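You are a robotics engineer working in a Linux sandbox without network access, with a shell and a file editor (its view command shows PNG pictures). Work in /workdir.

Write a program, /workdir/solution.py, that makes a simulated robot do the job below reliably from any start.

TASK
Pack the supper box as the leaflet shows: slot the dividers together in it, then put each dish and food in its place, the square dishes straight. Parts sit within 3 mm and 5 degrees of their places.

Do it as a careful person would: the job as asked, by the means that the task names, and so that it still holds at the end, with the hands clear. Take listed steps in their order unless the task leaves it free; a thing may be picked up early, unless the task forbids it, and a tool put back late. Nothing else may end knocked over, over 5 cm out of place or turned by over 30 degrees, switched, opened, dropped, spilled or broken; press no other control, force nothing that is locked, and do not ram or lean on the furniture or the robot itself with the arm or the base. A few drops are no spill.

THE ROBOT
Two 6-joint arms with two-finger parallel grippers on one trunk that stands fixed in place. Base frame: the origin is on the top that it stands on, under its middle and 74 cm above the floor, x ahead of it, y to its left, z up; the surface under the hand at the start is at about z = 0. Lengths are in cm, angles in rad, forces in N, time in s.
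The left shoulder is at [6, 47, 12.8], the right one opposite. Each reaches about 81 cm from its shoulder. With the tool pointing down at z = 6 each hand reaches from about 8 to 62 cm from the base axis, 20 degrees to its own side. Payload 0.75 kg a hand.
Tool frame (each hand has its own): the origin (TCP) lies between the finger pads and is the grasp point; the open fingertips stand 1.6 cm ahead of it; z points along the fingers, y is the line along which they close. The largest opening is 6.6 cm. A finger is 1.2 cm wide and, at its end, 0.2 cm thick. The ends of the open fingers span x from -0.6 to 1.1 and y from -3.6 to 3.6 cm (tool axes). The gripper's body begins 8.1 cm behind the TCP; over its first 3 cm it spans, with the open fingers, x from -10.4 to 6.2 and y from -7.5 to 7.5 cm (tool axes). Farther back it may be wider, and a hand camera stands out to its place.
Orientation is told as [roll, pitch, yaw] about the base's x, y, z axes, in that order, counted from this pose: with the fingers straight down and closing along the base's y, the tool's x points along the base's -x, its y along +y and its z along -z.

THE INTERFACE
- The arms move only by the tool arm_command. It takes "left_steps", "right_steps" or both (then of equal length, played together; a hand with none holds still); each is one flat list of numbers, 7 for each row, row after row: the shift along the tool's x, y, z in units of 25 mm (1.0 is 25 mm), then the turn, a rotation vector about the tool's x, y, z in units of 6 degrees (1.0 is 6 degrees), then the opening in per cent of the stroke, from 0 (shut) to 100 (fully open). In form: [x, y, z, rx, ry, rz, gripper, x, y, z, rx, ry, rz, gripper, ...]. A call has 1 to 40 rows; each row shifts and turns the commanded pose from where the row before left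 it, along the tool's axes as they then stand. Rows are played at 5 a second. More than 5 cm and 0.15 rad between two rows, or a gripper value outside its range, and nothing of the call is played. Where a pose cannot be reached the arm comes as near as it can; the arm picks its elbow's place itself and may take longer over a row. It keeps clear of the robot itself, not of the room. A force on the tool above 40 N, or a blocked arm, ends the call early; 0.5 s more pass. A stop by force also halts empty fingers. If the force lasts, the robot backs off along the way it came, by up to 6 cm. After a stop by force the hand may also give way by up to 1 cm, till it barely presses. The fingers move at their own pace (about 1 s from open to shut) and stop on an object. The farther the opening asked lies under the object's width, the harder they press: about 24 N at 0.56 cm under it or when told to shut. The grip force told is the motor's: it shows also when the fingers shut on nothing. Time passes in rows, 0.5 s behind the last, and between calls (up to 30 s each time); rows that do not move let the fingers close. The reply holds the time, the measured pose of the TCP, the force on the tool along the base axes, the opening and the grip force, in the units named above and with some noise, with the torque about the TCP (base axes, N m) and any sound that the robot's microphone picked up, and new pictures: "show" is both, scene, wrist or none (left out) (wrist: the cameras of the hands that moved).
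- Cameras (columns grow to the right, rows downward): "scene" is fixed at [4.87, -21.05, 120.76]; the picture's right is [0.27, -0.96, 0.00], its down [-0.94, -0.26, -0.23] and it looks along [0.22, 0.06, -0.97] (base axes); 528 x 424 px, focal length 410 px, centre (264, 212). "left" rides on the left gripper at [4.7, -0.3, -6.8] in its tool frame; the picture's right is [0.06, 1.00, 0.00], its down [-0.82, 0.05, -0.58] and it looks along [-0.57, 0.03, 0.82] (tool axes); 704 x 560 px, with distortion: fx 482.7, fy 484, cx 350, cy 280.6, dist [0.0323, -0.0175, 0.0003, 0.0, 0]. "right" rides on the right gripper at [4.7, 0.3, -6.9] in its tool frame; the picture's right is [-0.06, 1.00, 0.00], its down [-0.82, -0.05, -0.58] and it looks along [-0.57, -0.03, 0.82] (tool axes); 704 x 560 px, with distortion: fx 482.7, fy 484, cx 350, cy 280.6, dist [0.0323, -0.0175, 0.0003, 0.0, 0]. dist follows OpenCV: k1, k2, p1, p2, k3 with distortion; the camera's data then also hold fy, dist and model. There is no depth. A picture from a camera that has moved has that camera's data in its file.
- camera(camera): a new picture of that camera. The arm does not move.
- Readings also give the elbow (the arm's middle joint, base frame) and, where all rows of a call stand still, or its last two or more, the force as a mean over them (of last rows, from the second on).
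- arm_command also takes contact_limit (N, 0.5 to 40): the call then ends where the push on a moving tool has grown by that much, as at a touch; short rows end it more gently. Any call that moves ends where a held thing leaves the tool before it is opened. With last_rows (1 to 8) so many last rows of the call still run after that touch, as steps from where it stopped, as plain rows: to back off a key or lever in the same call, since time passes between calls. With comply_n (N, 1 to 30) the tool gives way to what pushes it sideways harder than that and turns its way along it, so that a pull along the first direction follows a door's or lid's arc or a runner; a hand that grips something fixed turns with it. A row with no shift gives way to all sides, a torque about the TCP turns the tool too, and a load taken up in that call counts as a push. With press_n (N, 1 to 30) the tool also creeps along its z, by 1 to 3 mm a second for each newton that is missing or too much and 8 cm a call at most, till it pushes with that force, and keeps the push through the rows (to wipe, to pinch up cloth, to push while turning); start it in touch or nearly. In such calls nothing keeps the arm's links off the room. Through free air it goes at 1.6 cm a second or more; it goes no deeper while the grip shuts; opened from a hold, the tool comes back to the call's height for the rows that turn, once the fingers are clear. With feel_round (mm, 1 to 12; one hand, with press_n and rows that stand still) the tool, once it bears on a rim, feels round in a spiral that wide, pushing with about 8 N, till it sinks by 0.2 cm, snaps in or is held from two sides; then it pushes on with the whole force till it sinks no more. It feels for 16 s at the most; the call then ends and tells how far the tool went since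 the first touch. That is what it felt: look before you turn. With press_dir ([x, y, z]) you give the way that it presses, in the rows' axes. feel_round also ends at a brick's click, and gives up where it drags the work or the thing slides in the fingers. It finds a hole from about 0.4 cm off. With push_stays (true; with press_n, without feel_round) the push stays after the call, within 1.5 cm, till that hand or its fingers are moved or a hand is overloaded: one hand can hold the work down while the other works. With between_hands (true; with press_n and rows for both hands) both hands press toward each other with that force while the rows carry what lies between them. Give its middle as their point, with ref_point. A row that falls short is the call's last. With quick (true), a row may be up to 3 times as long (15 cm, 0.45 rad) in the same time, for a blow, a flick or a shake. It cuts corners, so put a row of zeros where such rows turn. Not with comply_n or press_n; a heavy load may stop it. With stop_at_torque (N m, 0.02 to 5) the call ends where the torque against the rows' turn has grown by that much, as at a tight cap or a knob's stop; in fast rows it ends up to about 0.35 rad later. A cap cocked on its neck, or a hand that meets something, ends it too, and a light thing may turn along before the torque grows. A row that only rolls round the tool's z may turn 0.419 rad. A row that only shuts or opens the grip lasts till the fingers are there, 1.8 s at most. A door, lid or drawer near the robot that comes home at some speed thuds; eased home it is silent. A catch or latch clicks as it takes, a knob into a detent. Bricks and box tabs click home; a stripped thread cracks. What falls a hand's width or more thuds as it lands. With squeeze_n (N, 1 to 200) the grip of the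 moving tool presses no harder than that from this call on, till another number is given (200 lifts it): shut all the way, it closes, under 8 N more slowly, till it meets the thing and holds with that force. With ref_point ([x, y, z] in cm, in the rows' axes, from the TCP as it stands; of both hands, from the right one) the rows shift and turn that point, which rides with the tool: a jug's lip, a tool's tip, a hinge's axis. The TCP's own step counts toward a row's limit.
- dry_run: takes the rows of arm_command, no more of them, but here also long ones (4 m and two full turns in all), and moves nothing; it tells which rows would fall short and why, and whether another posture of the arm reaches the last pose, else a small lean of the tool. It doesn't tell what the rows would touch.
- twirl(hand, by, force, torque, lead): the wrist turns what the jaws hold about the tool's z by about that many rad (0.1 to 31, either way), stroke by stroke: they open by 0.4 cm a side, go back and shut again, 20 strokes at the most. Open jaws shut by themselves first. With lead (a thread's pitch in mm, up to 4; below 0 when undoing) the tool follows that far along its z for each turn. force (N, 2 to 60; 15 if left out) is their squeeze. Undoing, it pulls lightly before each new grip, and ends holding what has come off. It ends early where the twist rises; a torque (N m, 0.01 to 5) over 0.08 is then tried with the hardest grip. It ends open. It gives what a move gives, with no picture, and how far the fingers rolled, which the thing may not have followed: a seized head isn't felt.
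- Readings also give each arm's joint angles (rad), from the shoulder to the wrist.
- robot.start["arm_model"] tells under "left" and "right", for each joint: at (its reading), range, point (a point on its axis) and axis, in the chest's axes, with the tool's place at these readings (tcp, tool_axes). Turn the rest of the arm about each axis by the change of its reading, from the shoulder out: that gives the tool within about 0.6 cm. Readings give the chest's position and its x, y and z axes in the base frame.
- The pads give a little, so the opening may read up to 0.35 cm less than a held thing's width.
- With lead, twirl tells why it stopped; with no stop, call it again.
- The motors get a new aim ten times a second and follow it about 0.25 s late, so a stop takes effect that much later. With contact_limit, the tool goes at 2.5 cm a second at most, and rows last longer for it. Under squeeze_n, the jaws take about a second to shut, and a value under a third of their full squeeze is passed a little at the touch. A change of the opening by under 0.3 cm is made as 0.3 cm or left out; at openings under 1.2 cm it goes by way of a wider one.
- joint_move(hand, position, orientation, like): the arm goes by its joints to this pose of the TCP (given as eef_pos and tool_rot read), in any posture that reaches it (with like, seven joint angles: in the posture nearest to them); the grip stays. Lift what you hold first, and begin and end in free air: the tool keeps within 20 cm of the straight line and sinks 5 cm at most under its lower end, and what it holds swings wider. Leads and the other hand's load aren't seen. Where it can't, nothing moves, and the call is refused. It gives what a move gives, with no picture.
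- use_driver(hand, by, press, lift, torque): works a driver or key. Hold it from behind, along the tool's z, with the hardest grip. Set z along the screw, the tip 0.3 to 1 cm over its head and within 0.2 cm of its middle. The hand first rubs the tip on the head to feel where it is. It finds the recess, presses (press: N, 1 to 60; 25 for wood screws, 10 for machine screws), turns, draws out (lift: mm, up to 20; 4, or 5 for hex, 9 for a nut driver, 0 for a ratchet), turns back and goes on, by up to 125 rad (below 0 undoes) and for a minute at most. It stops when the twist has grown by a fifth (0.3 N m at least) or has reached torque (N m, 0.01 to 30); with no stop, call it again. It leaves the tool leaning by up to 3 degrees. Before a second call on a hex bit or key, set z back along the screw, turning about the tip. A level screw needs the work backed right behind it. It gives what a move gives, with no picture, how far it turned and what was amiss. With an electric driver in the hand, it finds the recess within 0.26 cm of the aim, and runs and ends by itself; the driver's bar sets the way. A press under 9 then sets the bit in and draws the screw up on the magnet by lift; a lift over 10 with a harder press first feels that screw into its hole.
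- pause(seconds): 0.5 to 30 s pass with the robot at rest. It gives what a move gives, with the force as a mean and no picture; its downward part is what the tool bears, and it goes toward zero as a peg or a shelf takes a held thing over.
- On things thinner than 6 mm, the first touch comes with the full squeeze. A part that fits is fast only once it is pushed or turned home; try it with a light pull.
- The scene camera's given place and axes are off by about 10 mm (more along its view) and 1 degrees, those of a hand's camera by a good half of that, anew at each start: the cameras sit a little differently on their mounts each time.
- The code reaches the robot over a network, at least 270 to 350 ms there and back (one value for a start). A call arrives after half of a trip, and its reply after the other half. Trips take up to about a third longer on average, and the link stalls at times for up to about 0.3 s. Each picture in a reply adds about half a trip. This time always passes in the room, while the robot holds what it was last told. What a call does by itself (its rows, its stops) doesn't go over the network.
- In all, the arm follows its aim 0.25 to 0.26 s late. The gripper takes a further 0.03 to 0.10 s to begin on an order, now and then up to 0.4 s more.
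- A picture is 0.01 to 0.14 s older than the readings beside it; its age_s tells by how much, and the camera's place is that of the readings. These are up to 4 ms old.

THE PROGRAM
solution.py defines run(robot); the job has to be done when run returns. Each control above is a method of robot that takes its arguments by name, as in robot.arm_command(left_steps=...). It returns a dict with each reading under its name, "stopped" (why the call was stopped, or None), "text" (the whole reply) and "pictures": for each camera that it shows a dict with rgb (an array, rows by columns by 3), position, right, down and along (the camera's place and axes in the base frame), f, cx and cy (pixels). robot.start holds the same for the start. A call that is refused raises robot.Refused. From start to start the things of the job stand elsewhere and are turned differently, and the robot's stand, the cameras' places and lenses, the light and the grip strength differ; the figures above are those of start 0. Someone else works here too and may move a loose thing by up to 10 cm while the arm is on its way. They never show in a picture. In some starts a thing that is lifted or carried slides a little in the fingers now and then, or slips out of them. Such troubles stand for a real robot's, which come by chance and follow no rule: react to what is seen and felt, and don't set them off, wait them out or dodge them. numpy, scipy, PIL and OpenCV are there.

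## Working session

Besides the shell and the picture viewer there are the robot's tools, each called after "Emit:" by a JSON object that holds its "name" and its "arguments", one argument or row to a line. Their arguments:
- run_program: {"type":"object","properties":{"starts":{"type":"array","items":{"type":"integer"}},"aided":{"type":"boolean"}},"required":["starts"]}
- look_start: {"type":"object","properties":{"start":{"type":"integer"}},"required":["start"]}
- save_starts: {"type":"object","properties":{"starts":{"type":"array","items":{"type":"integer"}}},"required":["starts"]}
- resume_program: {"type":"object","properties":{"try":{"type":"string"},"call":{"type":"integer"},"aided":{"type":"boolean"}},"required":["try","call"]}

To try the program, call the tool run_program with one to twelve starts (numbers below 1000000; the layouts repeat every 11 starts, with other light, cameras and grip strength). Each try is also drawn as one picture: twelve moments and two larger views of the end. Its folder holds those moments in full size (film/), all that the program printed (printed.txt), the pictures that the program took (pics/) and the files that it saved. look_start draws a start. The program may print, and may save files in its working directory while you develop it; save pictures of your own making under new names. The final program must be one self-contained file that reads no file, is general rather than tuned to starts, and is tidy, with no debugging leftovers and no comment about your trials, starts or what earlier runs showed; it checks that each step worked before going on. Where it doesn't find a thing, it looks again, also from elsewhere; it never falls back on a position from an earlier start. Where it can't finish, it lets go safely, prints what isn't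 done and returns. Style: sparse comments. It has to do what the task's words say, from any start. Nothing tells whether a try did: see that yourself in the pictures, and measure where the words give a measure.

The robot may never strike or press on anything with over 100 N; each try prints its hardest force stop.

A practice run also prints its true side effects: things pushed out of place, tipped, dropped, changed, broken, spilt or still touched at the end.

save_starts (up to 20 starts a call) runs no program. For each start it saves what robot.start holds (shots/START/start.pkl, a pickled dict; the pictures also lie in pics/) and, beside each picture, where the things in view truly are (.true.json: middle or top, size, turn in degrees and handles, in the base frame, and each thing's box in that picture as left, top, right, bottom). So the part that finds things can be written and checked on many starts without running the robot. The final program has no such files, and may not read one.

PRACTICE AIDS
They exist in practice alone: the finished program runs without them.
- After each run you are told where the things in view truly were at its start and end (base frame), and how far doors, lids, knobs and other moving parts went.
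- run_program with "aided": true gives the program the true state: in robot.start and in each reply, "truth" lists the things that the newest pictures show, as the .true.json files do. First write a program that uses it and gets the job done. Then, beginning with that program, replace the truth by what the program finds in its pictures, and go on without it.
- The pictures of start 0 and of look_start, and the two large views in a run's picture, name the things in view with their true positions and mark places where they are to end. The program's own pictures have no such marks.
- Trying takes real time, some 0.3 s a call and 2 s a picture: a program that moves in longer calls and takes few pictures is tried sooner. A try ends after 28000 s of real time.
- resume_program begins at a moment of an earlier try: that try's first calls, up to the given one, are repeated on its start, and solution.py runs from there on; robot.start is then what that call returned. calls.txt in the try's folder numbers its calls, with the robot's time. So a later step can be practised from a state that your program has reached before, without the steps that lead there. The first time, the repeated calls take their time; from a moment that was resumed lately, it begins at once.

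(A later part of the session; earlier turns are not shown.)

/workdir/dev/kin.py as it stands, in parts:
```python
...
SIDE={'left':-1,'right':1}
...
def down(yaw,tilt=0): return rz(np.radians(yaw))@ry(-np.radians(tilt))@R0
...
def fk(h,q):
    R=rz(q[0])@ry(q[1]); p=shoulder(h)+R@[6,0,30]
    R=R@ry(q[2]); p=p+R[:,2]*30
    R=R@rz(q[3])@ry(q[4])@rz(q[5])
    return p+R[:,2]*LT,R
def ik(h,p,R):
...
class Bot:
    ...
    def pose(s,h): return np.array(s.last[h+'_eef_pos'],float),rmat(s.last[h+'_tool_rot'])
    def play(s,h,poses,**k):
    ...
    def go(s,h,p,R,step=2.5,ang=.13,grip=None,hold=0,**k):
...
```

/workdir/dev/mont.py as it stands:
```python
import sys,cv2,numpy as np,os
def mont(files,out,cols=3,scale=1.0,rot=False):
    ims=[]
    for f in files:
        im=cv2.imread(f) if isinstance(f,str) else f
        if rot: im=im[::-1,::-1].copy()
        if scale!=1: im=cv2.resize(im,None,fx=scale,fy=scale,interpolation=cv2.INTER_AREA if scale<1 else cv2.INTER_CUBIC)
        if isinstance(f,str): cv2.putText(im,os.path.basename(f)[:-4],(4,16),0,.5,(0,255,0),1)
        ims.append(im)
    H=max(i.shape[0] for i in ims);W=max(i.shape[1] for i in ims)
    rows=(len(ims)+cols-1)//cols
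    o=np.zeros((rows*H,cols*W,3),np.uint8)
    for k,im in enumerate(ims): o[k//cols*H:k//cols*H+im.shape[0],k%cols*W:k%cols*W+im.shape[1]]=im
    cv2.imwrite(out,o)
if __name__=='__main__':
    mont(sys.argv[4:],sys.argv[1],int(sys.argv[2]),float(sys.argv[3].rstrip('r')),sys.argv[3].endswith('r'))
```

View /workdir/w/a.png

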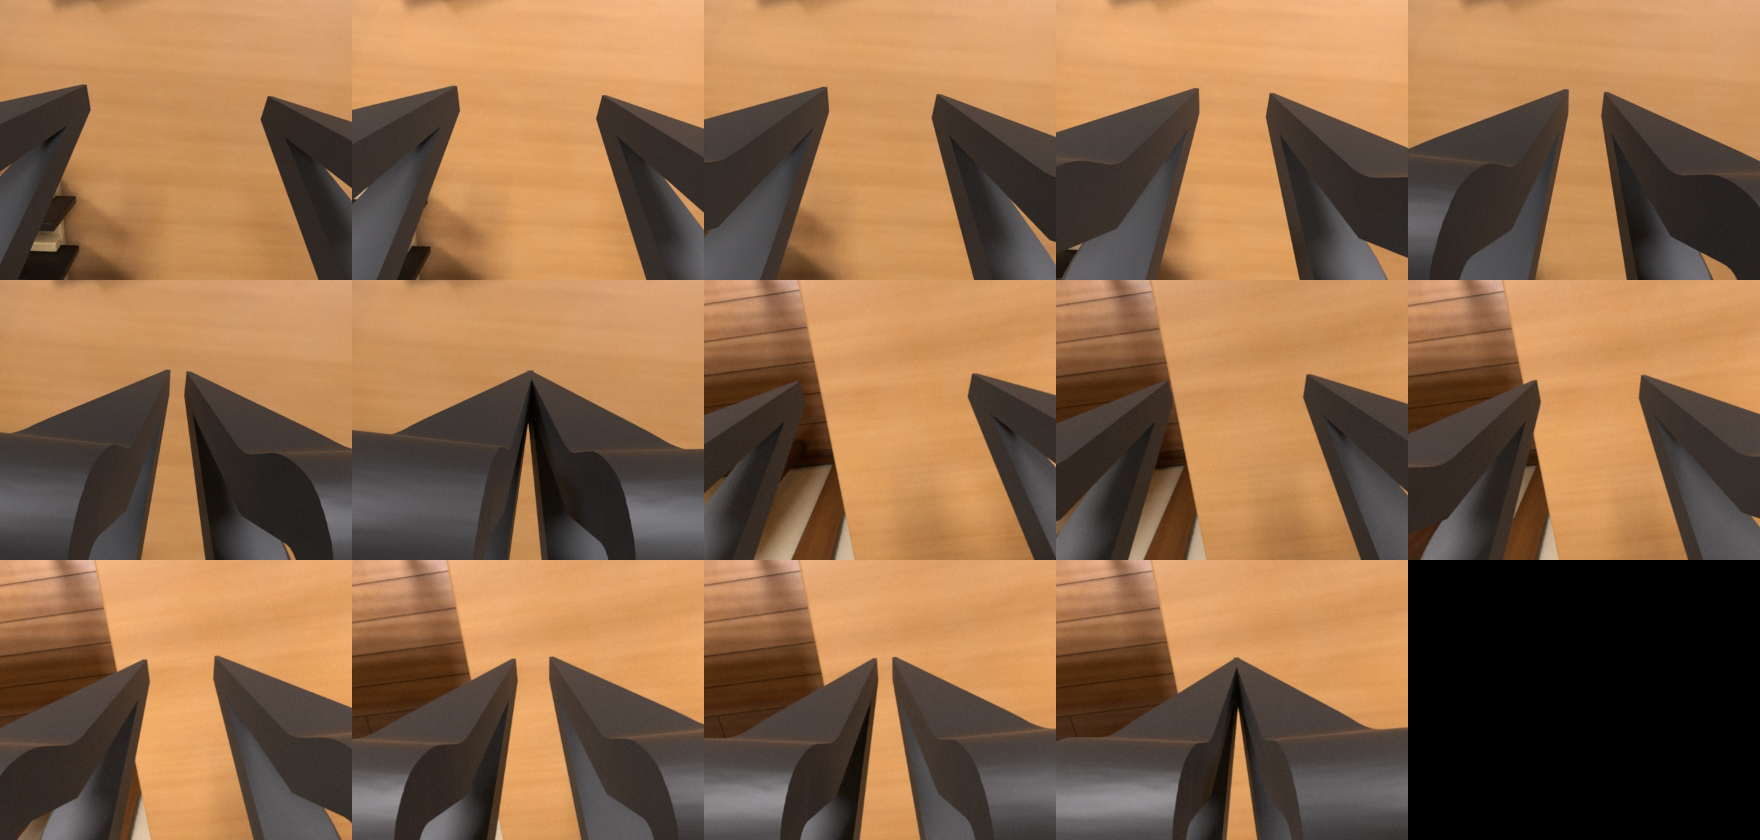

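View /workdir/w/b.png

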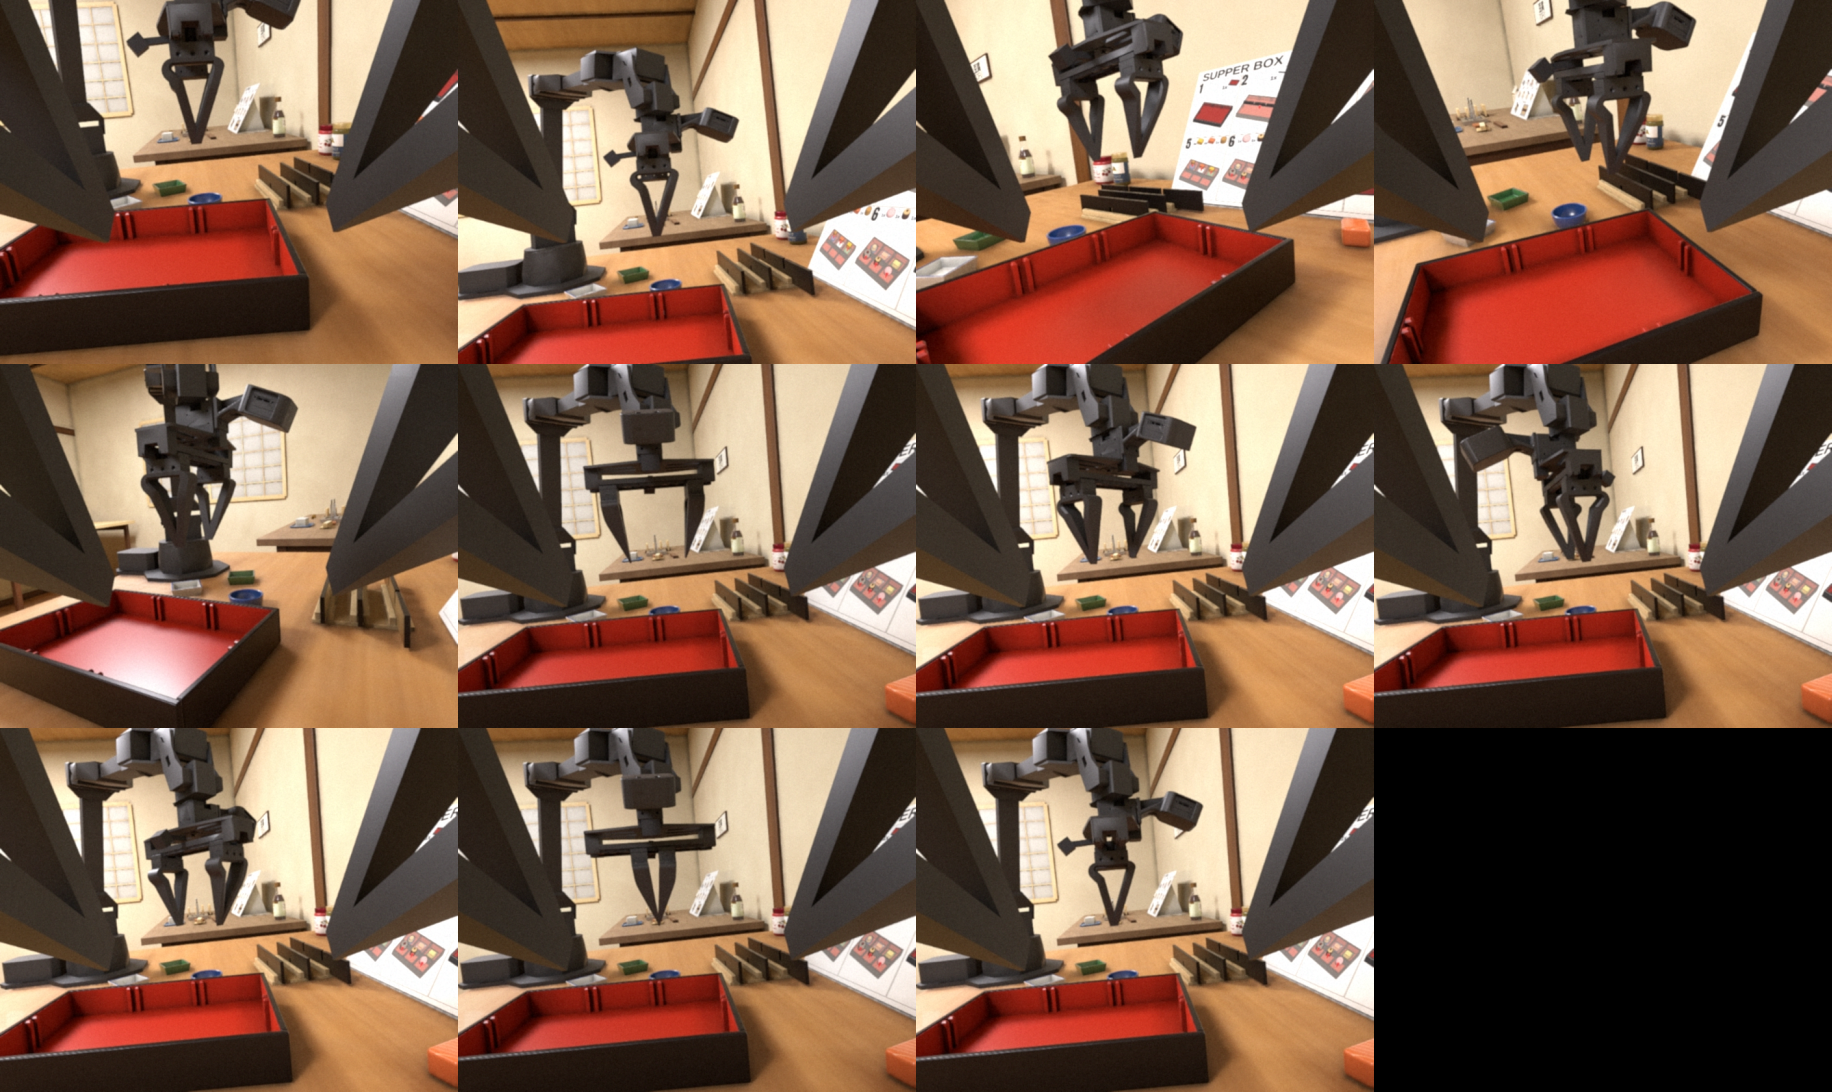

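```bash
cd /workdir; python3 - <<'EOF'
import sys; sys.path.insert(0,'/workdir/dev')
from fit0 import *
np.set_printoptions(precision=2,suppress=True,linewidth=200)
def prof(im):
    g=im.astype(np.float32)
    xs=np.arange(40,130); 
    ys=[]
    for x in xs:
        c=g[120:330,x].mean(1); d=c[:-2]-c[2:]; k=np.argmax(d[:200]); w=np.maximum(d[k-2:k+3],0); ys.append(121+k+(w*np.arange(-2,3)).sum()/w.sum())
    a=np.polyfit(xs,ys,1)
    s=np.arange(-6,6.1,1.)
    P=np.array([cv2.remap(g,np.full((1,len(s)),x,np.float32),(np.polyval(a,x)+s)[None].astype(np.float32),cv2.INTER_CUBIC)[0] for x in xs]).mean(0)
    return P, np.std(g[20:60,200:260,1]-cv2.GaussianBlur(g[20:60,200:260,1],(0,0),2))
for i in (0,1,2,3,4,5,6,11,14,16):
    s=pickle.load(open(f'shots/{i}/start.pkl','rb'))
    P,n=prof(s['pictures']['left']['rgb'])
    for gam in (1,2.2):
        v=P[:,0]**gam; print(i,gam,(v-v[-1])/(v[0]-v[-1]),'noise %.1f'%n)
EOF
```

```text
0 1 [1.   0.89 0.78 0.69 0.59 0.49 0.39 0.29 0.19 0.1  0.04 0.01 0.  ] noise 1.0
0 2.2 [1.   0.87 0.74 0.64 0.54 0.44 0.35 0.25 0.16 0.08 0.03 0.01 0.  ] noise 1.0
1 1 [1.   0.88 0.62 0.39 0.51 0.59 0.54 0.59 0.62 0.42 0.28 0.23 0.  ] noise 2.0
1 2.2 [1.   0.87 0.62 0.38 0.51 0.59 0.54 0.59 0.62 0.42 0.27 0.23 0.  ] noise 2.0
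2 1 [1.   1.   1.   1.01 1.01 0.94 0.51 0.09 0.01 0.   0.   0.   0.  ] noise 2.1
2 2.2 [1.   1.   1.01 1.01 1.01 0.91 0.39 0.05 0.   0.   0.   0.   0.  ] noise 2.1
3 1 [ 1.    1.    1.    0.99  0.99  0.99  0.5   0.02 -0.    0.    0.    0.    0.  ] noise 2.5
3 2.2 [ 1.    1.    1.    0.99  0.99  0.98  0.37  0.01 -0.    0.    0.    0.    0.  ] noise 2.5
4 1 [1.   0.9  0.82 0.75 0.66 0.57 0.49 0.41 0.34 0.25 0.18 0.1  0.  ] noise 4.5
4 2.2 [1.   0.89 0.8  0.72 0.62 0.53 0.44 0.37 0.3  0.22 0.16 0.09 0.  ] noise 4.5
5 1 [1.   1.   1.   1.   1.   0.95 0.51 0.07 0.01 0.01 0.   0.01 0.  ] noise 1.6
5 2.2 [1.   1.   1.   0.99 1.   0.93 0.38 0.04 0.   0.   0.   0.   0.  ] noise 1.6
6 1 [1.   0.9  0.8  0.74 0.66 0.58 0.5  0.41 0.32 0.26 0.19 0.1  0.  ] noise 1.7
6 2.2 [1.   0.9  0.79 0.72 0.64 0.56 0.48 0.39 0.3  0.24 0.17 0.09 0.  ] noise 1.7
11 1 [1.   0.93 0.85 0.76 0.68 0.59 0.51 0.43 0.35 0.26 0.17 0.09 0.  ] noise 1.1
11 2.2 [1.   0.92 0.83 0.74 0.65 0.57 0.49 0.41 0.33 0.24 0.16 0.08 0.  ] noise 1.1
14 1 [1.   0.92 0.83 0.76 0.66 0.58 0.5  0.41 0.31 0.23 0.12 0.06 0.  ] noise 4.3
14 2.2 [1.   0.91 0.81 0.74 0.64 0.55 0.47 0.38 0.28 0.21 0.11 0.05 0.  ] noise 4.3
16 1 [1.   1.   0.99 0.99 0.99 0.92 0.5  0.09 0.01 0.01 0.   0.   0.  ] noise 1.1
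16 2.2 [1.   1.   0.99 0.98 0.98 0.88 0.38 0.05 0.   0.   0.   0.   0.  ] noise 1.1
```

```bash
cd /workdir; cat dev/kin.py > solution.py; cat >> solution.py <<'EOF'
def run(robot):
    import io,contextlib
    with open('out.txt','w') as f, contextlib.redirect_stdout(f): main(robot)
def main(robot):
    b=Bot(robot); rec=[]
    for h,p in(('right',[38,-22,12]),('left',[25,20,12])):
        b.go(h,p,down(20*SIDE[h],10),hold=2)
        q=ik(h,*b.cmd[h])
        def step(tag,q,n=1):
            r=b.play(h,[fk(h,q)]*n)
            rec.append(dict(h=h,tag=tag,t=r['time_s'],qc=q.copy(),q=ik(h,*b.pose(h)),j=r[h+'_joint angles'],F=r[h+'_ft_force'],p=b.pose(h)[0]))
        for i in range(6): step('rest',q)
        for d,n in((.15,14),(-.15,22),(.15,14)):
            for i in range(n): q=q+np.radians(d); step('stair',q)
        for i in range(5): step('rest',q)
        for d in(1,1,-2,-1,-.3,2,.3,.1,.1,-1.5,-.1,-.1):
            q=q+np.radians(d); step('jump',q); step('rest',q)
        for i in range(4): step('long',q,25)
        b.go(h,[30,-50*SIDE[h],25],down(0))
    pickle.dump(rec,open('rec.pkl','wb'))
EOF
```

```text
(no output)
```

Emit:
{"name": "run_program", "arguments": {
  "starts": [8,5]
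}}

```text
start 8: the program ran to its end; ended at 243 s after 182 calls; force stops 0; side effects: none; picture: runs/006_start8/film.png
truly, at the start (base frame, cm): lacquer supper box middle [23.1, 7.2, 2.2], turned -7.0 degrees; long divider middle [51.1, 29.6, 2.4], turned -89.0 degrees; short divider middle [42.2, 29.5, 2.4], turned -89.0 degrees; short divider middle [46.7, 29.5, 2.4], turned -89.0 degrees; little blue bowl middle [30.1, 25.1, 1.3], turned 2.0 degrees; square white dish middle [15.8, 30.5, 0.9], turned -146.0 degrees; square green dish middle [23.6, 40.2, 0.9], turned -71.0 degrees; simmered radish round middle [45.3, -29.5, 1.6], turned 108.0 degrees; grilled salmon piece middle [49.0, -6.1, 1.2], turned -166.0 degrees; rolled omelette slice middle [20.4, -15.7, 1.2], turned -51.0 degrees; moulded rice cake middle [39.8, -17.9, 3.1], turned 25.0 degrees; lidded soy pot middle [38.7, -28.6, 3.7], turned 100.0 degrees; food board middle [32.4, -26.0, 0.6], turned -90.0 degrees; divider rack middle [46.7, 29.5, 0.8], turned -89.0 degrees; leaflet middle [66.0, 7.0, 13.3], turned -90.0 degrees
truly, at the end (base frame, cm): lacquer supper box middle [23.1, 7.2, 2.2], turned -7.0 degrees; long divider middle [51.1, 29.6, 2.4], turned -89.0 degrees; short divider middle [42.2, 29.5, 2.4], turned -89.0 degrees; short divider middle [46.7, 29.5, 2.4], turned -89.0 degrees; little blue bowl middle [30.1, 25.1, 1.3], turned 2.0 degrees; square white dish middle [15.8, 30.5, 0.9], turned -146.0 degrees; square green dish middle [23.6, 40.2, 0.9], turned -71.0 degrees; simmered radish round middle [45.3, -29.5, 1.6], turned 108.0 degrees; grilled salmon piece middle [49.0, -6.1, 1.2], turned -166.0 degrees; rolled omelette slice middle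 [20.4, -15.7, 1.2], turned -51.0 degrees; moulded rice cake middle [39.8, -17.9, 3.1], turned 25.0 degrees; lidded soy pot middle [38.7, -28.6, 3.7], turned 100.0 degrees; food board middle [32.4, -26.0, 0.6], turned -90.0 degrees; divider rack middle [46.7, 29.5, 0.8], turned -89.0 degrees; rice vinegar bottle middle [68.9, -45.0, 10.0], turned -99.0 degrees; pickled shallots jar middle [67.7, -55.0, 4.5], turned -86.0 degrees

start 5: the program ran to its end; ended at 238 s after 182 calls; force stops 0; side effects: none; picture: runs/006_start5/film.png
truly, at the start (base frame, cm): lacquer supper box middle [30.0, -14.3, 2.2], turned -84.0 degrees; long divider middle [37.5, 15.8, 2.4], turned -107.0 degrees; short divider middle [28.9, 18.4, 2.4], turned -107.0 degrees; short divider middle [33.2, 17.1, 2.4], turned -107.0 degrees; little blue bowl middle [8.8, 6.1, 1.3], turned -67.0 degrees; square white dish middle [55.8, 8.6, 0.9], turned 78.0 degrees; square green dish middle [16.2, 19.7, 0.9], turned 14.0 degrees; simmered radish round middle [29.7, -62.3, 1.6], turned -46.0 degrees; grilled salmon piece middle [46.3, -20.6, 1.2], turned -51.0 degrees; rolled omelette slice middle [18.2, -33.1, 1.2], turned 30.0 degrees; moulded rice cake middle [45.9, -27.7, 1.9], turned 77.0 degrees; lidded soy pot middle [45.3, -36.4, 2.5], turned 134.0 degrees; pink bean sweet middle [18.7, -41.4, 1.6], turned -163.0 degrees; food board middle [32.4, -46.0, 0.6], turned -90.0 degrees; pickled plums jar middle [68.9, 44.0, 4.3], turned -78.0 degrees; rice seasoning jar middle [67.7, 35.0, 4.8], turned -96.0 degrees
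truly, at the end (base frame, cm): lacquer supper box middle [30.0, -14.3, 2.2], turned -84.0 degrees; long divider middle [37.5, 15.8, 2.4], turned -107.0 degrees; short divider middle [28.9, 18.4, 2.4], turned -107.0 degrees; short divider middle [33.2, 17.1, 2.4], turned -107.0 degrees; little blue bowl middle [8.8, 6.1, 1.3], turned -67.0 degrees; square white dish middle [55.8, 8.6, 0.9], turned 78.0 degrees; square green dish middle [16.2, 19.7, 0.9], turned 14.0 degrees; simmered radish round middle [29.7, -62.3, 1.6], turned -46.0 degrees; grilled salmon piece middle [46.3, -20.6, 1.2], turned -51.0 degrees; rolled omelette slice middle [18.2, -33.1, 1.2], turned 30.0 degrees; moulded rice cake middle [45.9, -27.7, 1.9], turned 77.0 degrees; lidded soy pot middle [45.3, -36.4, 2.5], turned 134.0 degrees; pink bean sweet middle [18.7, -41.4, 1.6], turned -163.0 degrees; food board middle [32.4, -46.0, 0.6], turned -90.0 degrees; divider rack middle [33.2, 17.1, 0.8], turned -107.0 degrees; pickled plums jar middle [68.9, 44.0, 4.3], turned -78.0 degrees
```

```bash
cd /workdir; python3 -c "import matplotlib; print(matplotlib.__version__)"; cat > dev/plot.py <<'EOF'
import numpy as np,cv2
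COL=[(200,0,0),(0,0,220),(0,150,0),(0,140,255),(200,0,200),(120,120,0),(0,0,0)]
def plot(series,title='',W=560,H=260,x=None):
    im=np.full((H,W,3),255,np.uint8)
    lo=min(np.nanmin(s) for s in series); hi=max(np.nanmax(s) for s in series); r=hi-lo+1e-9; lo-=.05*r; hi+=.05*r
    st=10**np.floor(np.log10(r/2)); st*=1 if r/st<8 else 2 if r/st<16 else 5
    for v in np.arange(np.ceil(lo/st)*st,hi,st):
        y=int(H-1-(v-lo)/(hi-lo)*(H-1)); cv2.line(im,(0,y),(W,y),(220,220,220),1); cv2.putText(im,'%.3g'%round(v,6),(2,y-2),0,.35,(0,0,0),1)
    for s,c in zip(series,COL):
        xs=np.linspace(30,W-5,len(s)) if x is None else 30+(x-x.min())/(np.ptp(x))*(W-35)
        P=np.c_[xs,H-1-(np.array(s)-lo)/(hi-lo)*(H-1)].astype(np.int32)
        cv2.polylines(im,[P],False,c,1,cv2.LINE_AA)
        for p in P: cv2.circle(im,tuple(map(int,p)),1,c,-1)
    cv2.putText(im,title,(40,14),0,.45,(0,0,0),1); cv2.rectangle(im,(0,0),(W-1,H-1),(0,0,0))
    return im
EOF
python3 - <<'EOF'
import sys; sys.path.insert(0,'/workdir/dev')
from kin import *
from plot import *
from mont import mont
ims=[]
sets=[(8,'right'),(8,'left'),(5,'right')]
for j in range(6):
  for st,h in sets:
    R=[r for r in pickle.load(open(f'runs/006_start{st}/rec.pkl','rb')) if r['h']==h]
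    qc=np.degrees([r['qc'][j] for r in R]); q=np.degrees([r['q'][j] for r in R])
    ims.append(plot([qc-qc[0],q-qc[0],q-qc],f'{st} {h} j{j}',620,230))
mont(ims,'w/a.png',3)
EOF
```

```text
Traceback (most recent call last):
  File "<string>", line 1, in <module>
    import matplotlib; print(matplotlib.__version__)
    ^^^^^^^^^^^^^^^^^
ModuleNotFoundError: No module named 'matplotlib'
```

View /workdir/w/a.png

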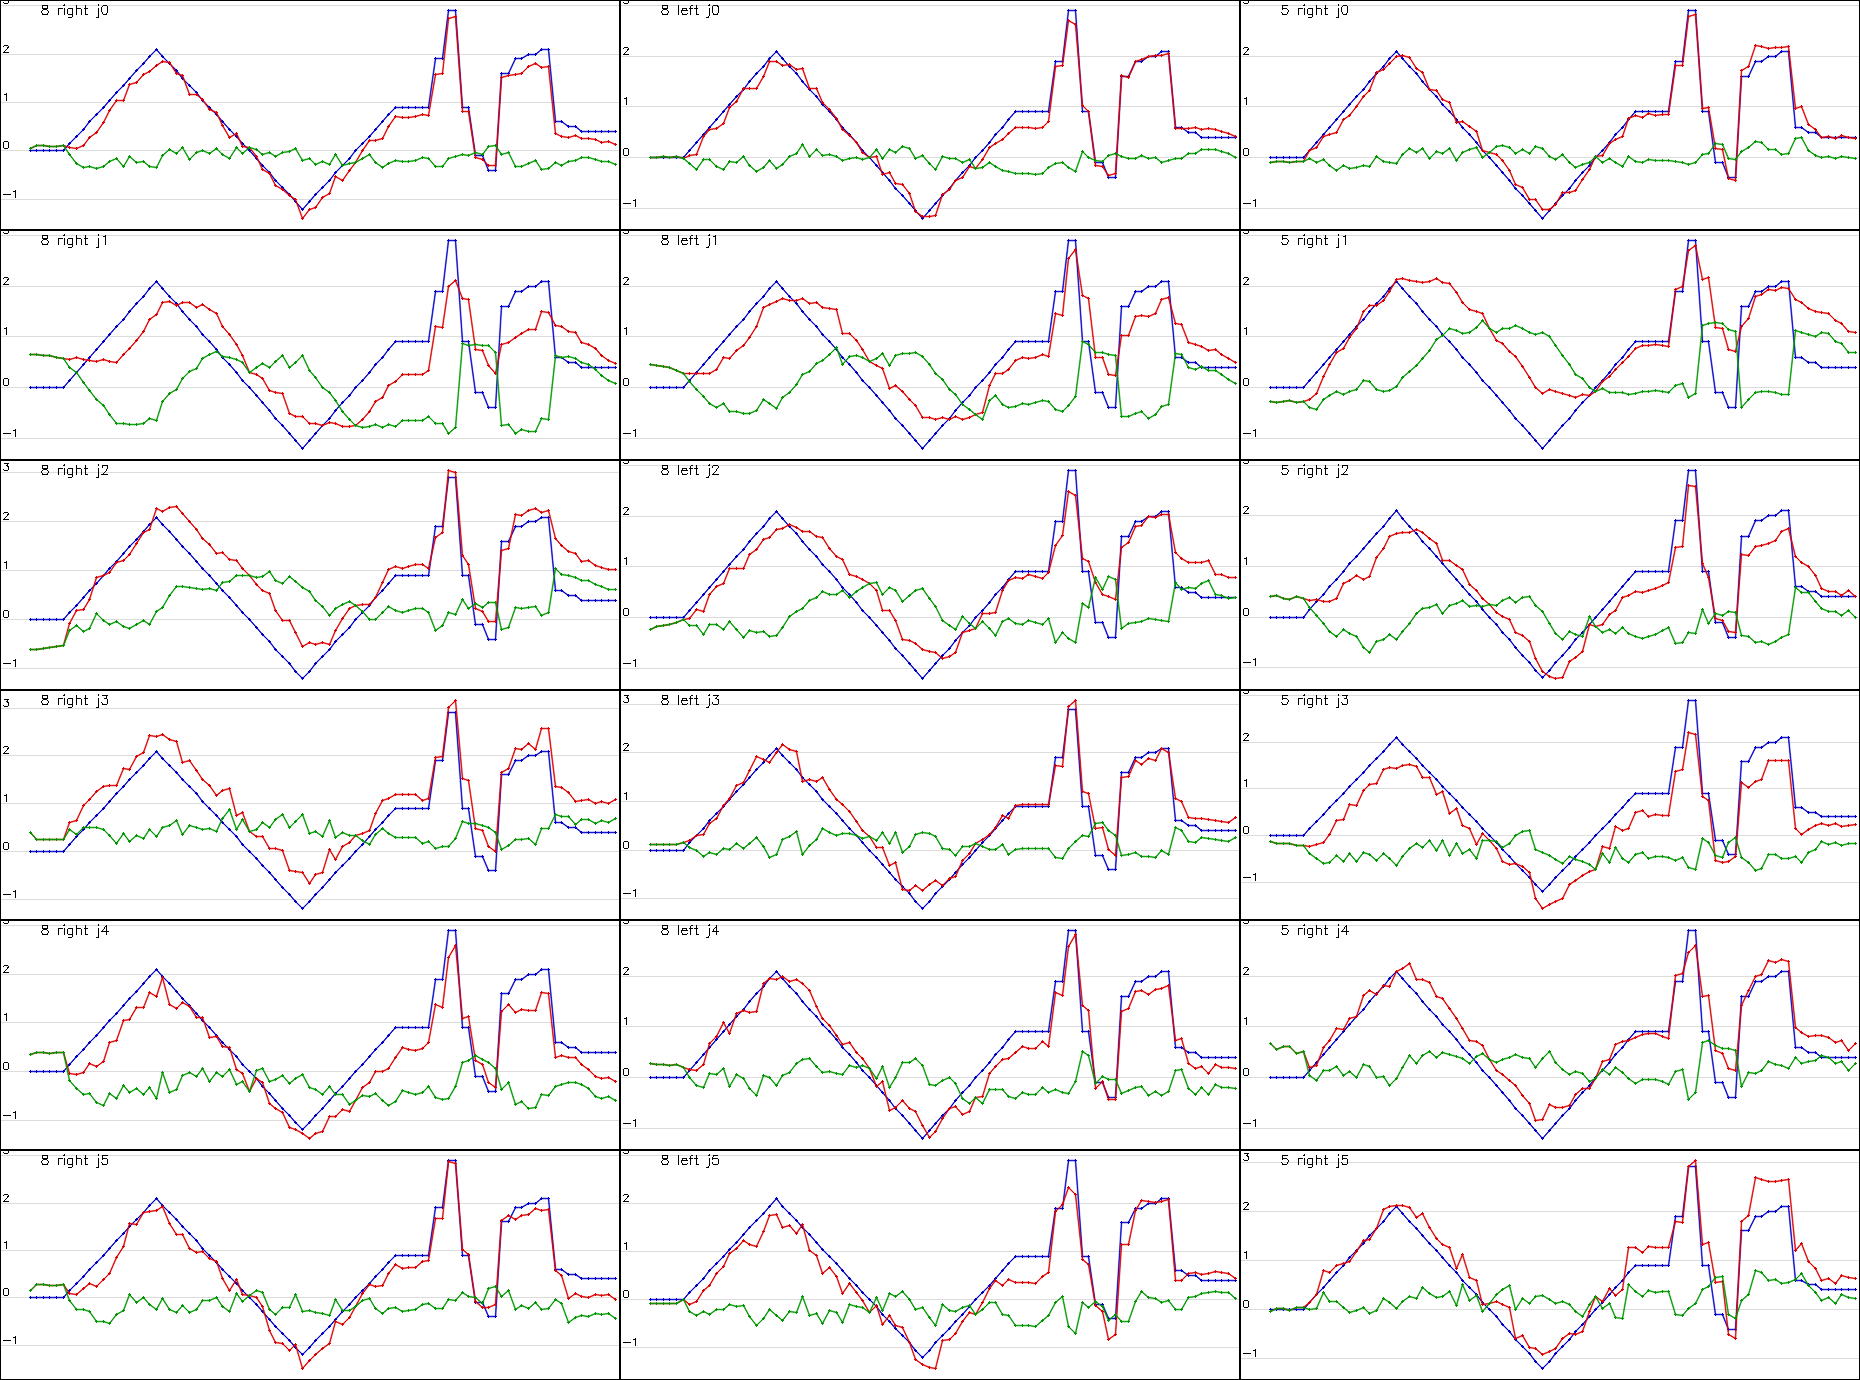

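```bash
cd /workdir; cat dev/kin.py > solution.py; cat >> solution.py <<'EOF'
def run(robot):
    import io,contextlib
    with open('out.txt','w') as f, contextlib.redirect_stdout(f): main(robot)
def main(robot):
    b=Bot(robot); rec=[]
    for h,p in(('right',[38,-22,12]),):
        b.go(h,p,down(20*SIDE[h],10),hold=2)
        q=ik(h,*b.cmd[h]); q0=q.copy()
        def step(tag,q,n=1,ramp=None,**k):
            r=b.play(h,[fk(h,q)]*n if ramp is None else [fk(h,ramp+(q-ramp)*(i+1)/n) for i in range(n)],**k)
            rec.append(dict(h=h,tag=tag,t=r['time_s'],qc=q.copy(),q=ik(h,*b.pose(h)),j=r[h+'_joint angles'],F=r[h+'_ft_force'],p=b.pose(h)[0]))
        for c in range(4):
            q=q0-np.radians(3); step('back',q); q=q0.copy(); step('go',q)
            for i in range(6): q=q+np.radians(.15); step('stair',q)
        for d in(.003,.01,.03):
          for i in range(15): q=q+np.radians(d); step('tiny%g'%d,q)
        for i in range(15): q=q+np.radians([0,0,0,0,0,.2]); step('j5',q)
        for i in range(15): q=q+np.radians([.1,0,0,0,0,0]); step('j0',q)
        for i in range(15): a=q; q=q+np.radians(.1); step('ramp',q,10,a)
        for i in range(15): q=q+np.radians(.1); step('hold',q,5)
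        for i in range(15): q=q+np.radians(.1); step('limit',q,1,contact_limit=20)
    pickle.dump(rec,open('rec.pkl','wb'))
EOF
```

```text
(no output)
```

Emit:
{"name": "run_program", "arguments": {
  "starts": [8],
  "aided": true
}}

```text
start 8: the program crashed; ended at 3 s after 2 calls; force stops 0; side effects: none; picture: runs/007_start8/film.png
truly, at the start (base frame, cm): lacquer supper box middle [23.1, 7.2, 2.2], turned -7.0 degrees; long divider middle [51.1, 29.6, 2.4], turned -89.0 degrees; short divider middle [42.2, 29.5, 2.4], turned -89.0 degrees; short divider middle [46.7, 29.5, 2.4], turned -89.0 degrees; little blue bowl middle [30.1, 25.1, 1.3], turned 2.0 degrees; square white dish middle [15.8, 30.5, 0.9], turned -146.0 degrees; square green dish middle [23.6, 40.2, 0.9], turned -71.0 degrees; simmered radish round middle [45.3, -29.5, 1.6], turned 108.0 degrees; grilled salmon piece middle [49.0, -6.1, 1.2], turned -166.0 degrees; rolled omelette slice middle [20.4, -15.7, 1.2], turned -51.0 degrees; moulded rice cake middle [39.8, -17.9, 3.1], turned 25.0 degrees; lidded soy pot middle [38.7, -28.6, 3.7], turned 100.0 degrees; food board middle [32.4, -26.0, 0.6], turned -90.0 degrees; divider rack middle [46.7, 29.5, 0.8], turned -89.0 degrees; leaflet middle [66.0, 7.0, 13.3], turned -90.0 degrees
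truly, at the end (base frame, cm): lacquer supper box middle [23.1, 7.2, 2.2], turned -7.0 degrees; long divider middle [51.1, 29.6, 2.4], turned -89.0 degrees; short divider middle [42.2, 29.5, 2.4], turned -89.0 degrees; short divider middle [46.7, 29.5, 2.4], turned -89.0 degrees; little blue bowl middle [30.1, 25.1, 1.3], turned 2.0 degrees; square white dish middle [15.8, 30.5, 0.9], turned -146.0 degrees; square green dish middle [23.6, 40.2, 0.9], turned -71.0 degrees; simmered radish round middle [45.3, -29.5, 1.6], turned 108.0 degrees; grilled salmon piece middle [49.0, -6.1, 1.2], turned -166.0 degrees; rolled omelette slice middle [20.4, -15.7, 1.2], turned -51.0 degrees; moulded rice cake middle [39.8, -17.9, 3.1], turned 25.0 degrees; lidded soy pot middle [38.7, -28.6, 3.7], turned 100.0 degrees; food board middle [32.4, -26.0, 0.6], turned -90.0 degrees; divider rack middle [46.7, 29.5, 0.8], turned -89.0 degrees; leaflet middle [66.0, 7.0, 13.3], turned -90.0 degrees
Traceback (most recent call last):
  File "solution.py", line 61, in run
    with open('out.txt','w') as f, contextlib.redirect_stdout(f): main(robot)
                                                                  ~~~~^^^^^^^
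  File "solution.py", line 71, in main
    q=q0-np.radians(3); step('back',q); q=q0.copy(); step('go',q)
                        ~~~~^^^^^^^^^^
  File "solution.py", line 68, in step
    r=b.play(h,[fk(h,q)]*n if ramp is None else [fk(h,ramp+(q-ramp)*(i+1)/n) for i in range(n)],**k)
  File "solution.py", line 41, in play
    s.last=s.r.arm_command(**{h+'_steps':out[i:i+280]},**k)
           ~~~~~~~~~~~~~~~^^^^^^^^^^^^^^^^^^^^^^^^^^^^^^^^^
Refused: row 1 steps farther than a row can; nothing moved
```

```bash
cd /workdir; python3 - <<'EOF'
import sys,glob; sys.path.insert(0,'/workdir/dev')
from kin import *
from plot import *
from mont import mont
ims=[]
R=pickle.load(open(sorted(glob.glob('runs/*_start8/rec.pkl'))[-1],'rb'))
for j in range(6):
    qc=np.degrees([r['qc'][j] for r in R]); q=np.degrees([r['q'][j] for r in R])
    ims.append(plot([np.array([list(dict.fromkeys(r['tag'] for r in R)).index(r['tag'])%2*.1 for r in R]),q-qc],f'j{j}',1500,200))
mont(ims,'w/a.png',1)
np.set_printoptions(precision=3,suppress=True)
for tag in dict.fromkeys(r['tag'] for r in R):
    i=[k for k,r in enumerate(R) if r['tag']==tag]
    d=np.degrees([R[k]['q']-R[k]['qc']-(R[k-1]['q']-R[k-1]['qc']) for k in i[1:]])
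    print(tag,d.std(0),'dt',round(R[i[1]]['t']-R[i[1]-1]['t'],1))
EOF
```

```text
rest [0.054 0.08  0.148 0.103 0.154 0.092] dt 1.1
stair [0.121 0.14  0.128 0.165 0.182 0.176] dt 1.1
jump [0.139 0.666 0.421 0.224 0.287 0.285] dt 1.3
long [0.024 0.038 0.091 0.053 0.082 0.051] dt 5.9
```

View /workdir/w/a.png

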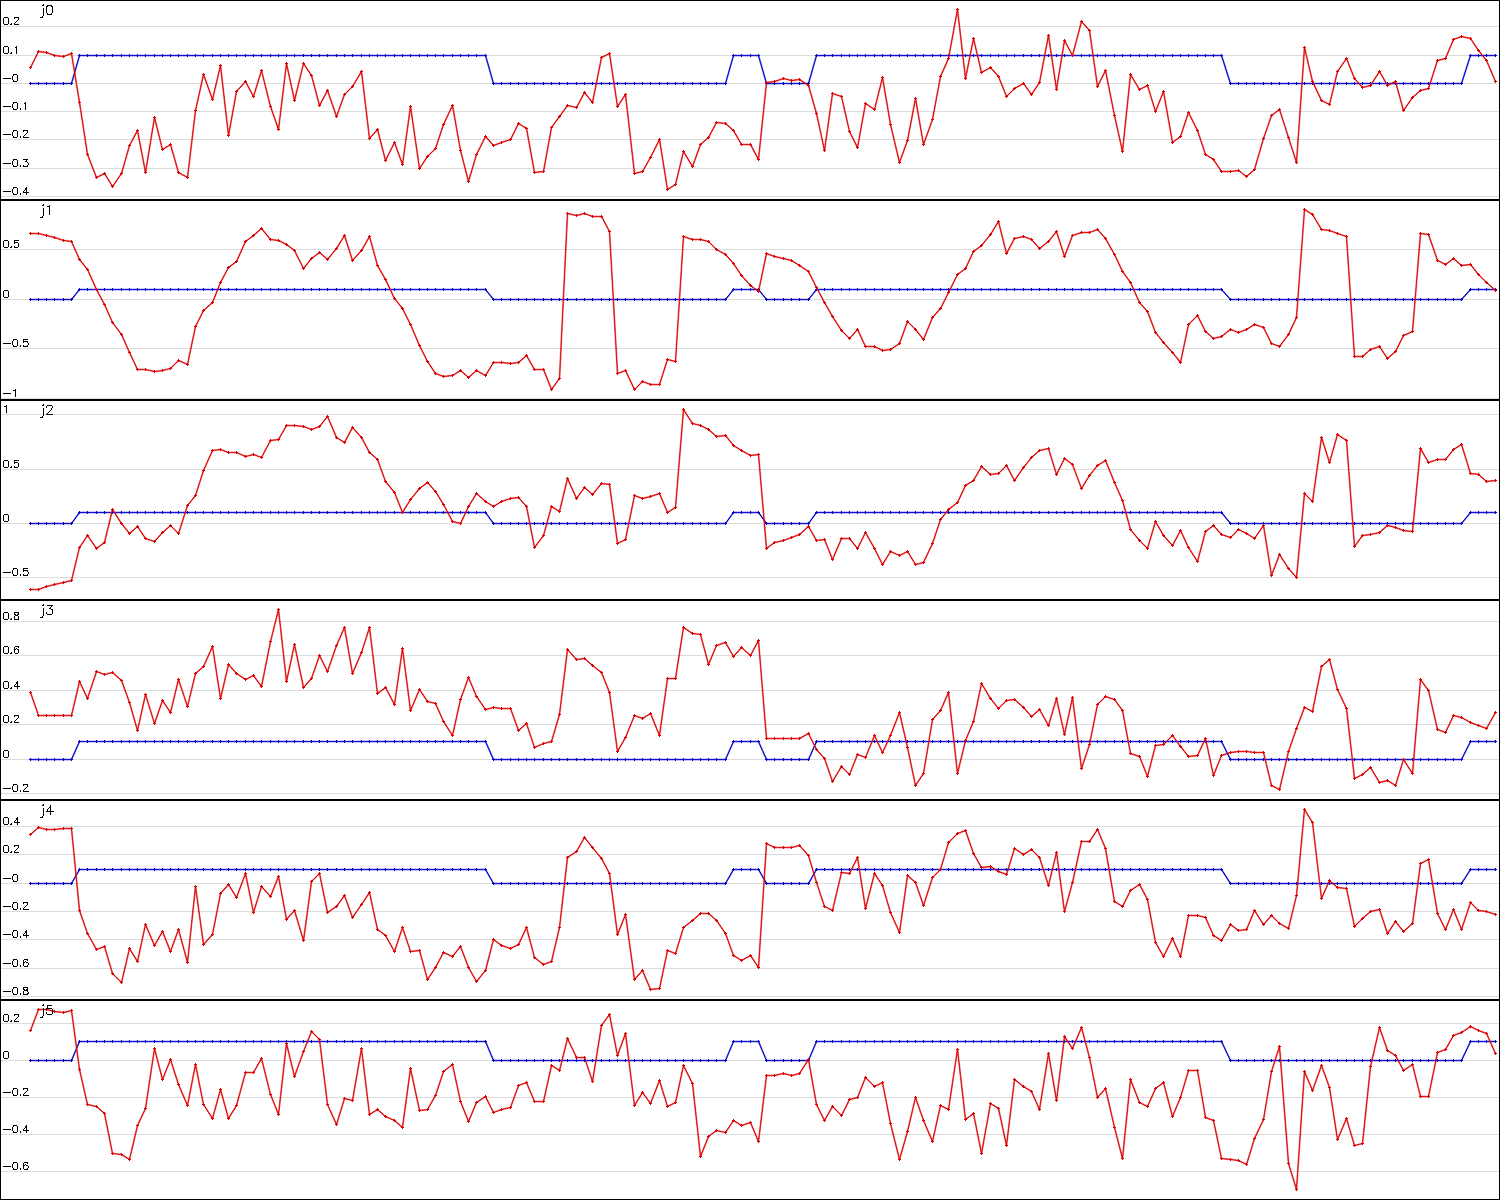

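```bash
cd /workdir; sed -i 's/q=q0-np.radians(3)/q=q0-np.radians(1.2)/' solution.py
cat > dev/jit.py <<'EOF'
import sys,glob; sys.path.insert(0,'/workdir/dev')
from kin import *
from plot import *
from mont import mont
ims=[]
R=pickle.load(open(sorted(glob.glob('runs/*_start8/rec.pkl'))[-1],'rb'))
for j in range(6):
    qc=np.degrees([r['qc'][j] for r in R]); q=np.degrees([r['q'][j] for r in R])
    ims.append(plot([np.array([list(dict.fromkeys(r['tag'] for r in R)).index(r['tag'])%2*.1 for r in R]),q-qc],f'j{j}',1500,180))
mont(ims,'w/a.png',1)
np.set_printoptions(precision=3,suppress=True)
for tag in dict.fromkeys(r['tag'] for r in R):
    i=[k for k,r in enumerate(R) if r['tag']==tag]
    d=np.degrees([R[k]['q']-R[k]['qc']-(R[k-1]['q']-R[k-1]['qc']) for k in i[1:]])
    print(tag,d.std(0),'dt',round(R[i[1]]['t']-R[i[1]-1]['t'],1))
EOF
```

```text
(no output)
```

Emit:
{"name": "run_program", "arguments": {
  "starts": [8],
  "aided": true
}}

```text
start 8: the program ran to its end; ended at 205 s after 153 calls; force stops 0; side effects: none; picture: runs/008_start8/film.png
truly, at the start (base frame, cm): lacquer supper box middle [23.1, 7.2, 2.2], turned -7.0 degrees; long divider middle [51.1, 29.6, 2.4], turned -89.0 degrees; short divider middle [42.2, 29.5, 2.4], turned -89.0 degrees; short divider middle [46.7, 29.5, 2.4], turned -89.0 degrees; little blue bowl middle [30.1, 25.1, 1.3], turned 2.0 degrees; square white dish middle [15.8, 30.5, 0.9], turned -146.0 degrees; square green dish middle [23.6, 40.2, 0.9], turned -71.0 degrees; simmered radish round middle [45.3, -29.5, 1.6], turned 108.0 degrees; grilled salmon piece middle [49.0, -6.1, 1.2], turned -166.0 degrees; rolled omelette slice middle [20.4, -15.7, 1.2], turned -51.0 degrees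; moulded rice cake middle [39.8, -17.9, 3.1], turned 25.0 degrees; lidded soy pot middle [38.7, -28.6, 3.7], turned 100.0 degrees; food board middle [32.4, -26.0, 0.6], turned -90.0 degrees; divider rack middle [46.7, 29.5, 0.8], turned -89.0 degrees; leaflet middle [66.0, 7.0, 13.3], turned -90.0 degrees
truly, at the end (base frame, cm): lacquer supper box middle [23.1, 7.2, 2.2], turned -7.0 degrees; long divider middle [51.1, 29.6, 2.4], turned -89.0 degrees; short divider middle [42.2, 29.5, 2.4], turned -89.0 degrees; short divider middle [46.7, 29.5, 2.4], turned -89.0 degrees; little blue bowl middle [30.1, 25.1, 1.3], turned 2.0 degrees; square white dish middle [15.8, 30.5, 0.9], turned -146.0 degrees; square green dish middle [23.6, 40.2, 0.9], turned -71.0 degrees; simmered radish round middle [45.3, -29.5, 1.6], turned 108.0 degrees; grilled salmon piece middle [49.0, -6.1, 1.2], turned -166.0 degrees; rolled omelette slice middle [20.4, -15.7, 1.2], turned -51.0 degrees; moulded rice cake middle [39.8, -17.9, 3.1], turned 25.0 degrees; lidded soy pot middle [38.7, -28.6, 3.7], turned 100.0 degrees; food board middle [32.4, -26.0, 0.6], turned -90.0 degrees; divider rack middle [46.7, 29.5, 0.8], turned -89.0 degrees; leaflet middle [66.0, 7.0, 13.3], turned -90.0 degrees
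```

```bash
cd /workdir; python3 dev/jit.py
```

```text
back [0.054 0.068 0.13  0.059 0.22  0.054] dt 1.0
go [0.211 0.045 0.102 0.2   0.323 0.459] dt 1.1
stair [0.122 0.1   0.152 0.174 0.158 0.181] dt 1.1
tiny0.003 [0.024 0.026 0.032 0.052 0.05  0.048] dt 1.1
tiny0.01 [0.021 0.026 0.026 0.019 0.062 0.06 ] dt 1.0
tiny0.03 [0.052 0.042 0.049 0.067 0.131 0.072] dt 1.0
j5 [0.042 0.033 0.041 0.102 0.085 0.242] dt 1.0
j0 [0.07  0.036 0.054 0.054 0.064 0.122] dt 1.0
ramp [0.046 0.076 0.063 0.077 0.17  0.119] dt 2.9
hold [0.08  0.092 0.049 0.144 0.149 0.187] dt 1.8
limit [0.094 0.107 0.138 0.148 0.153 0.173] dt 1.1
```

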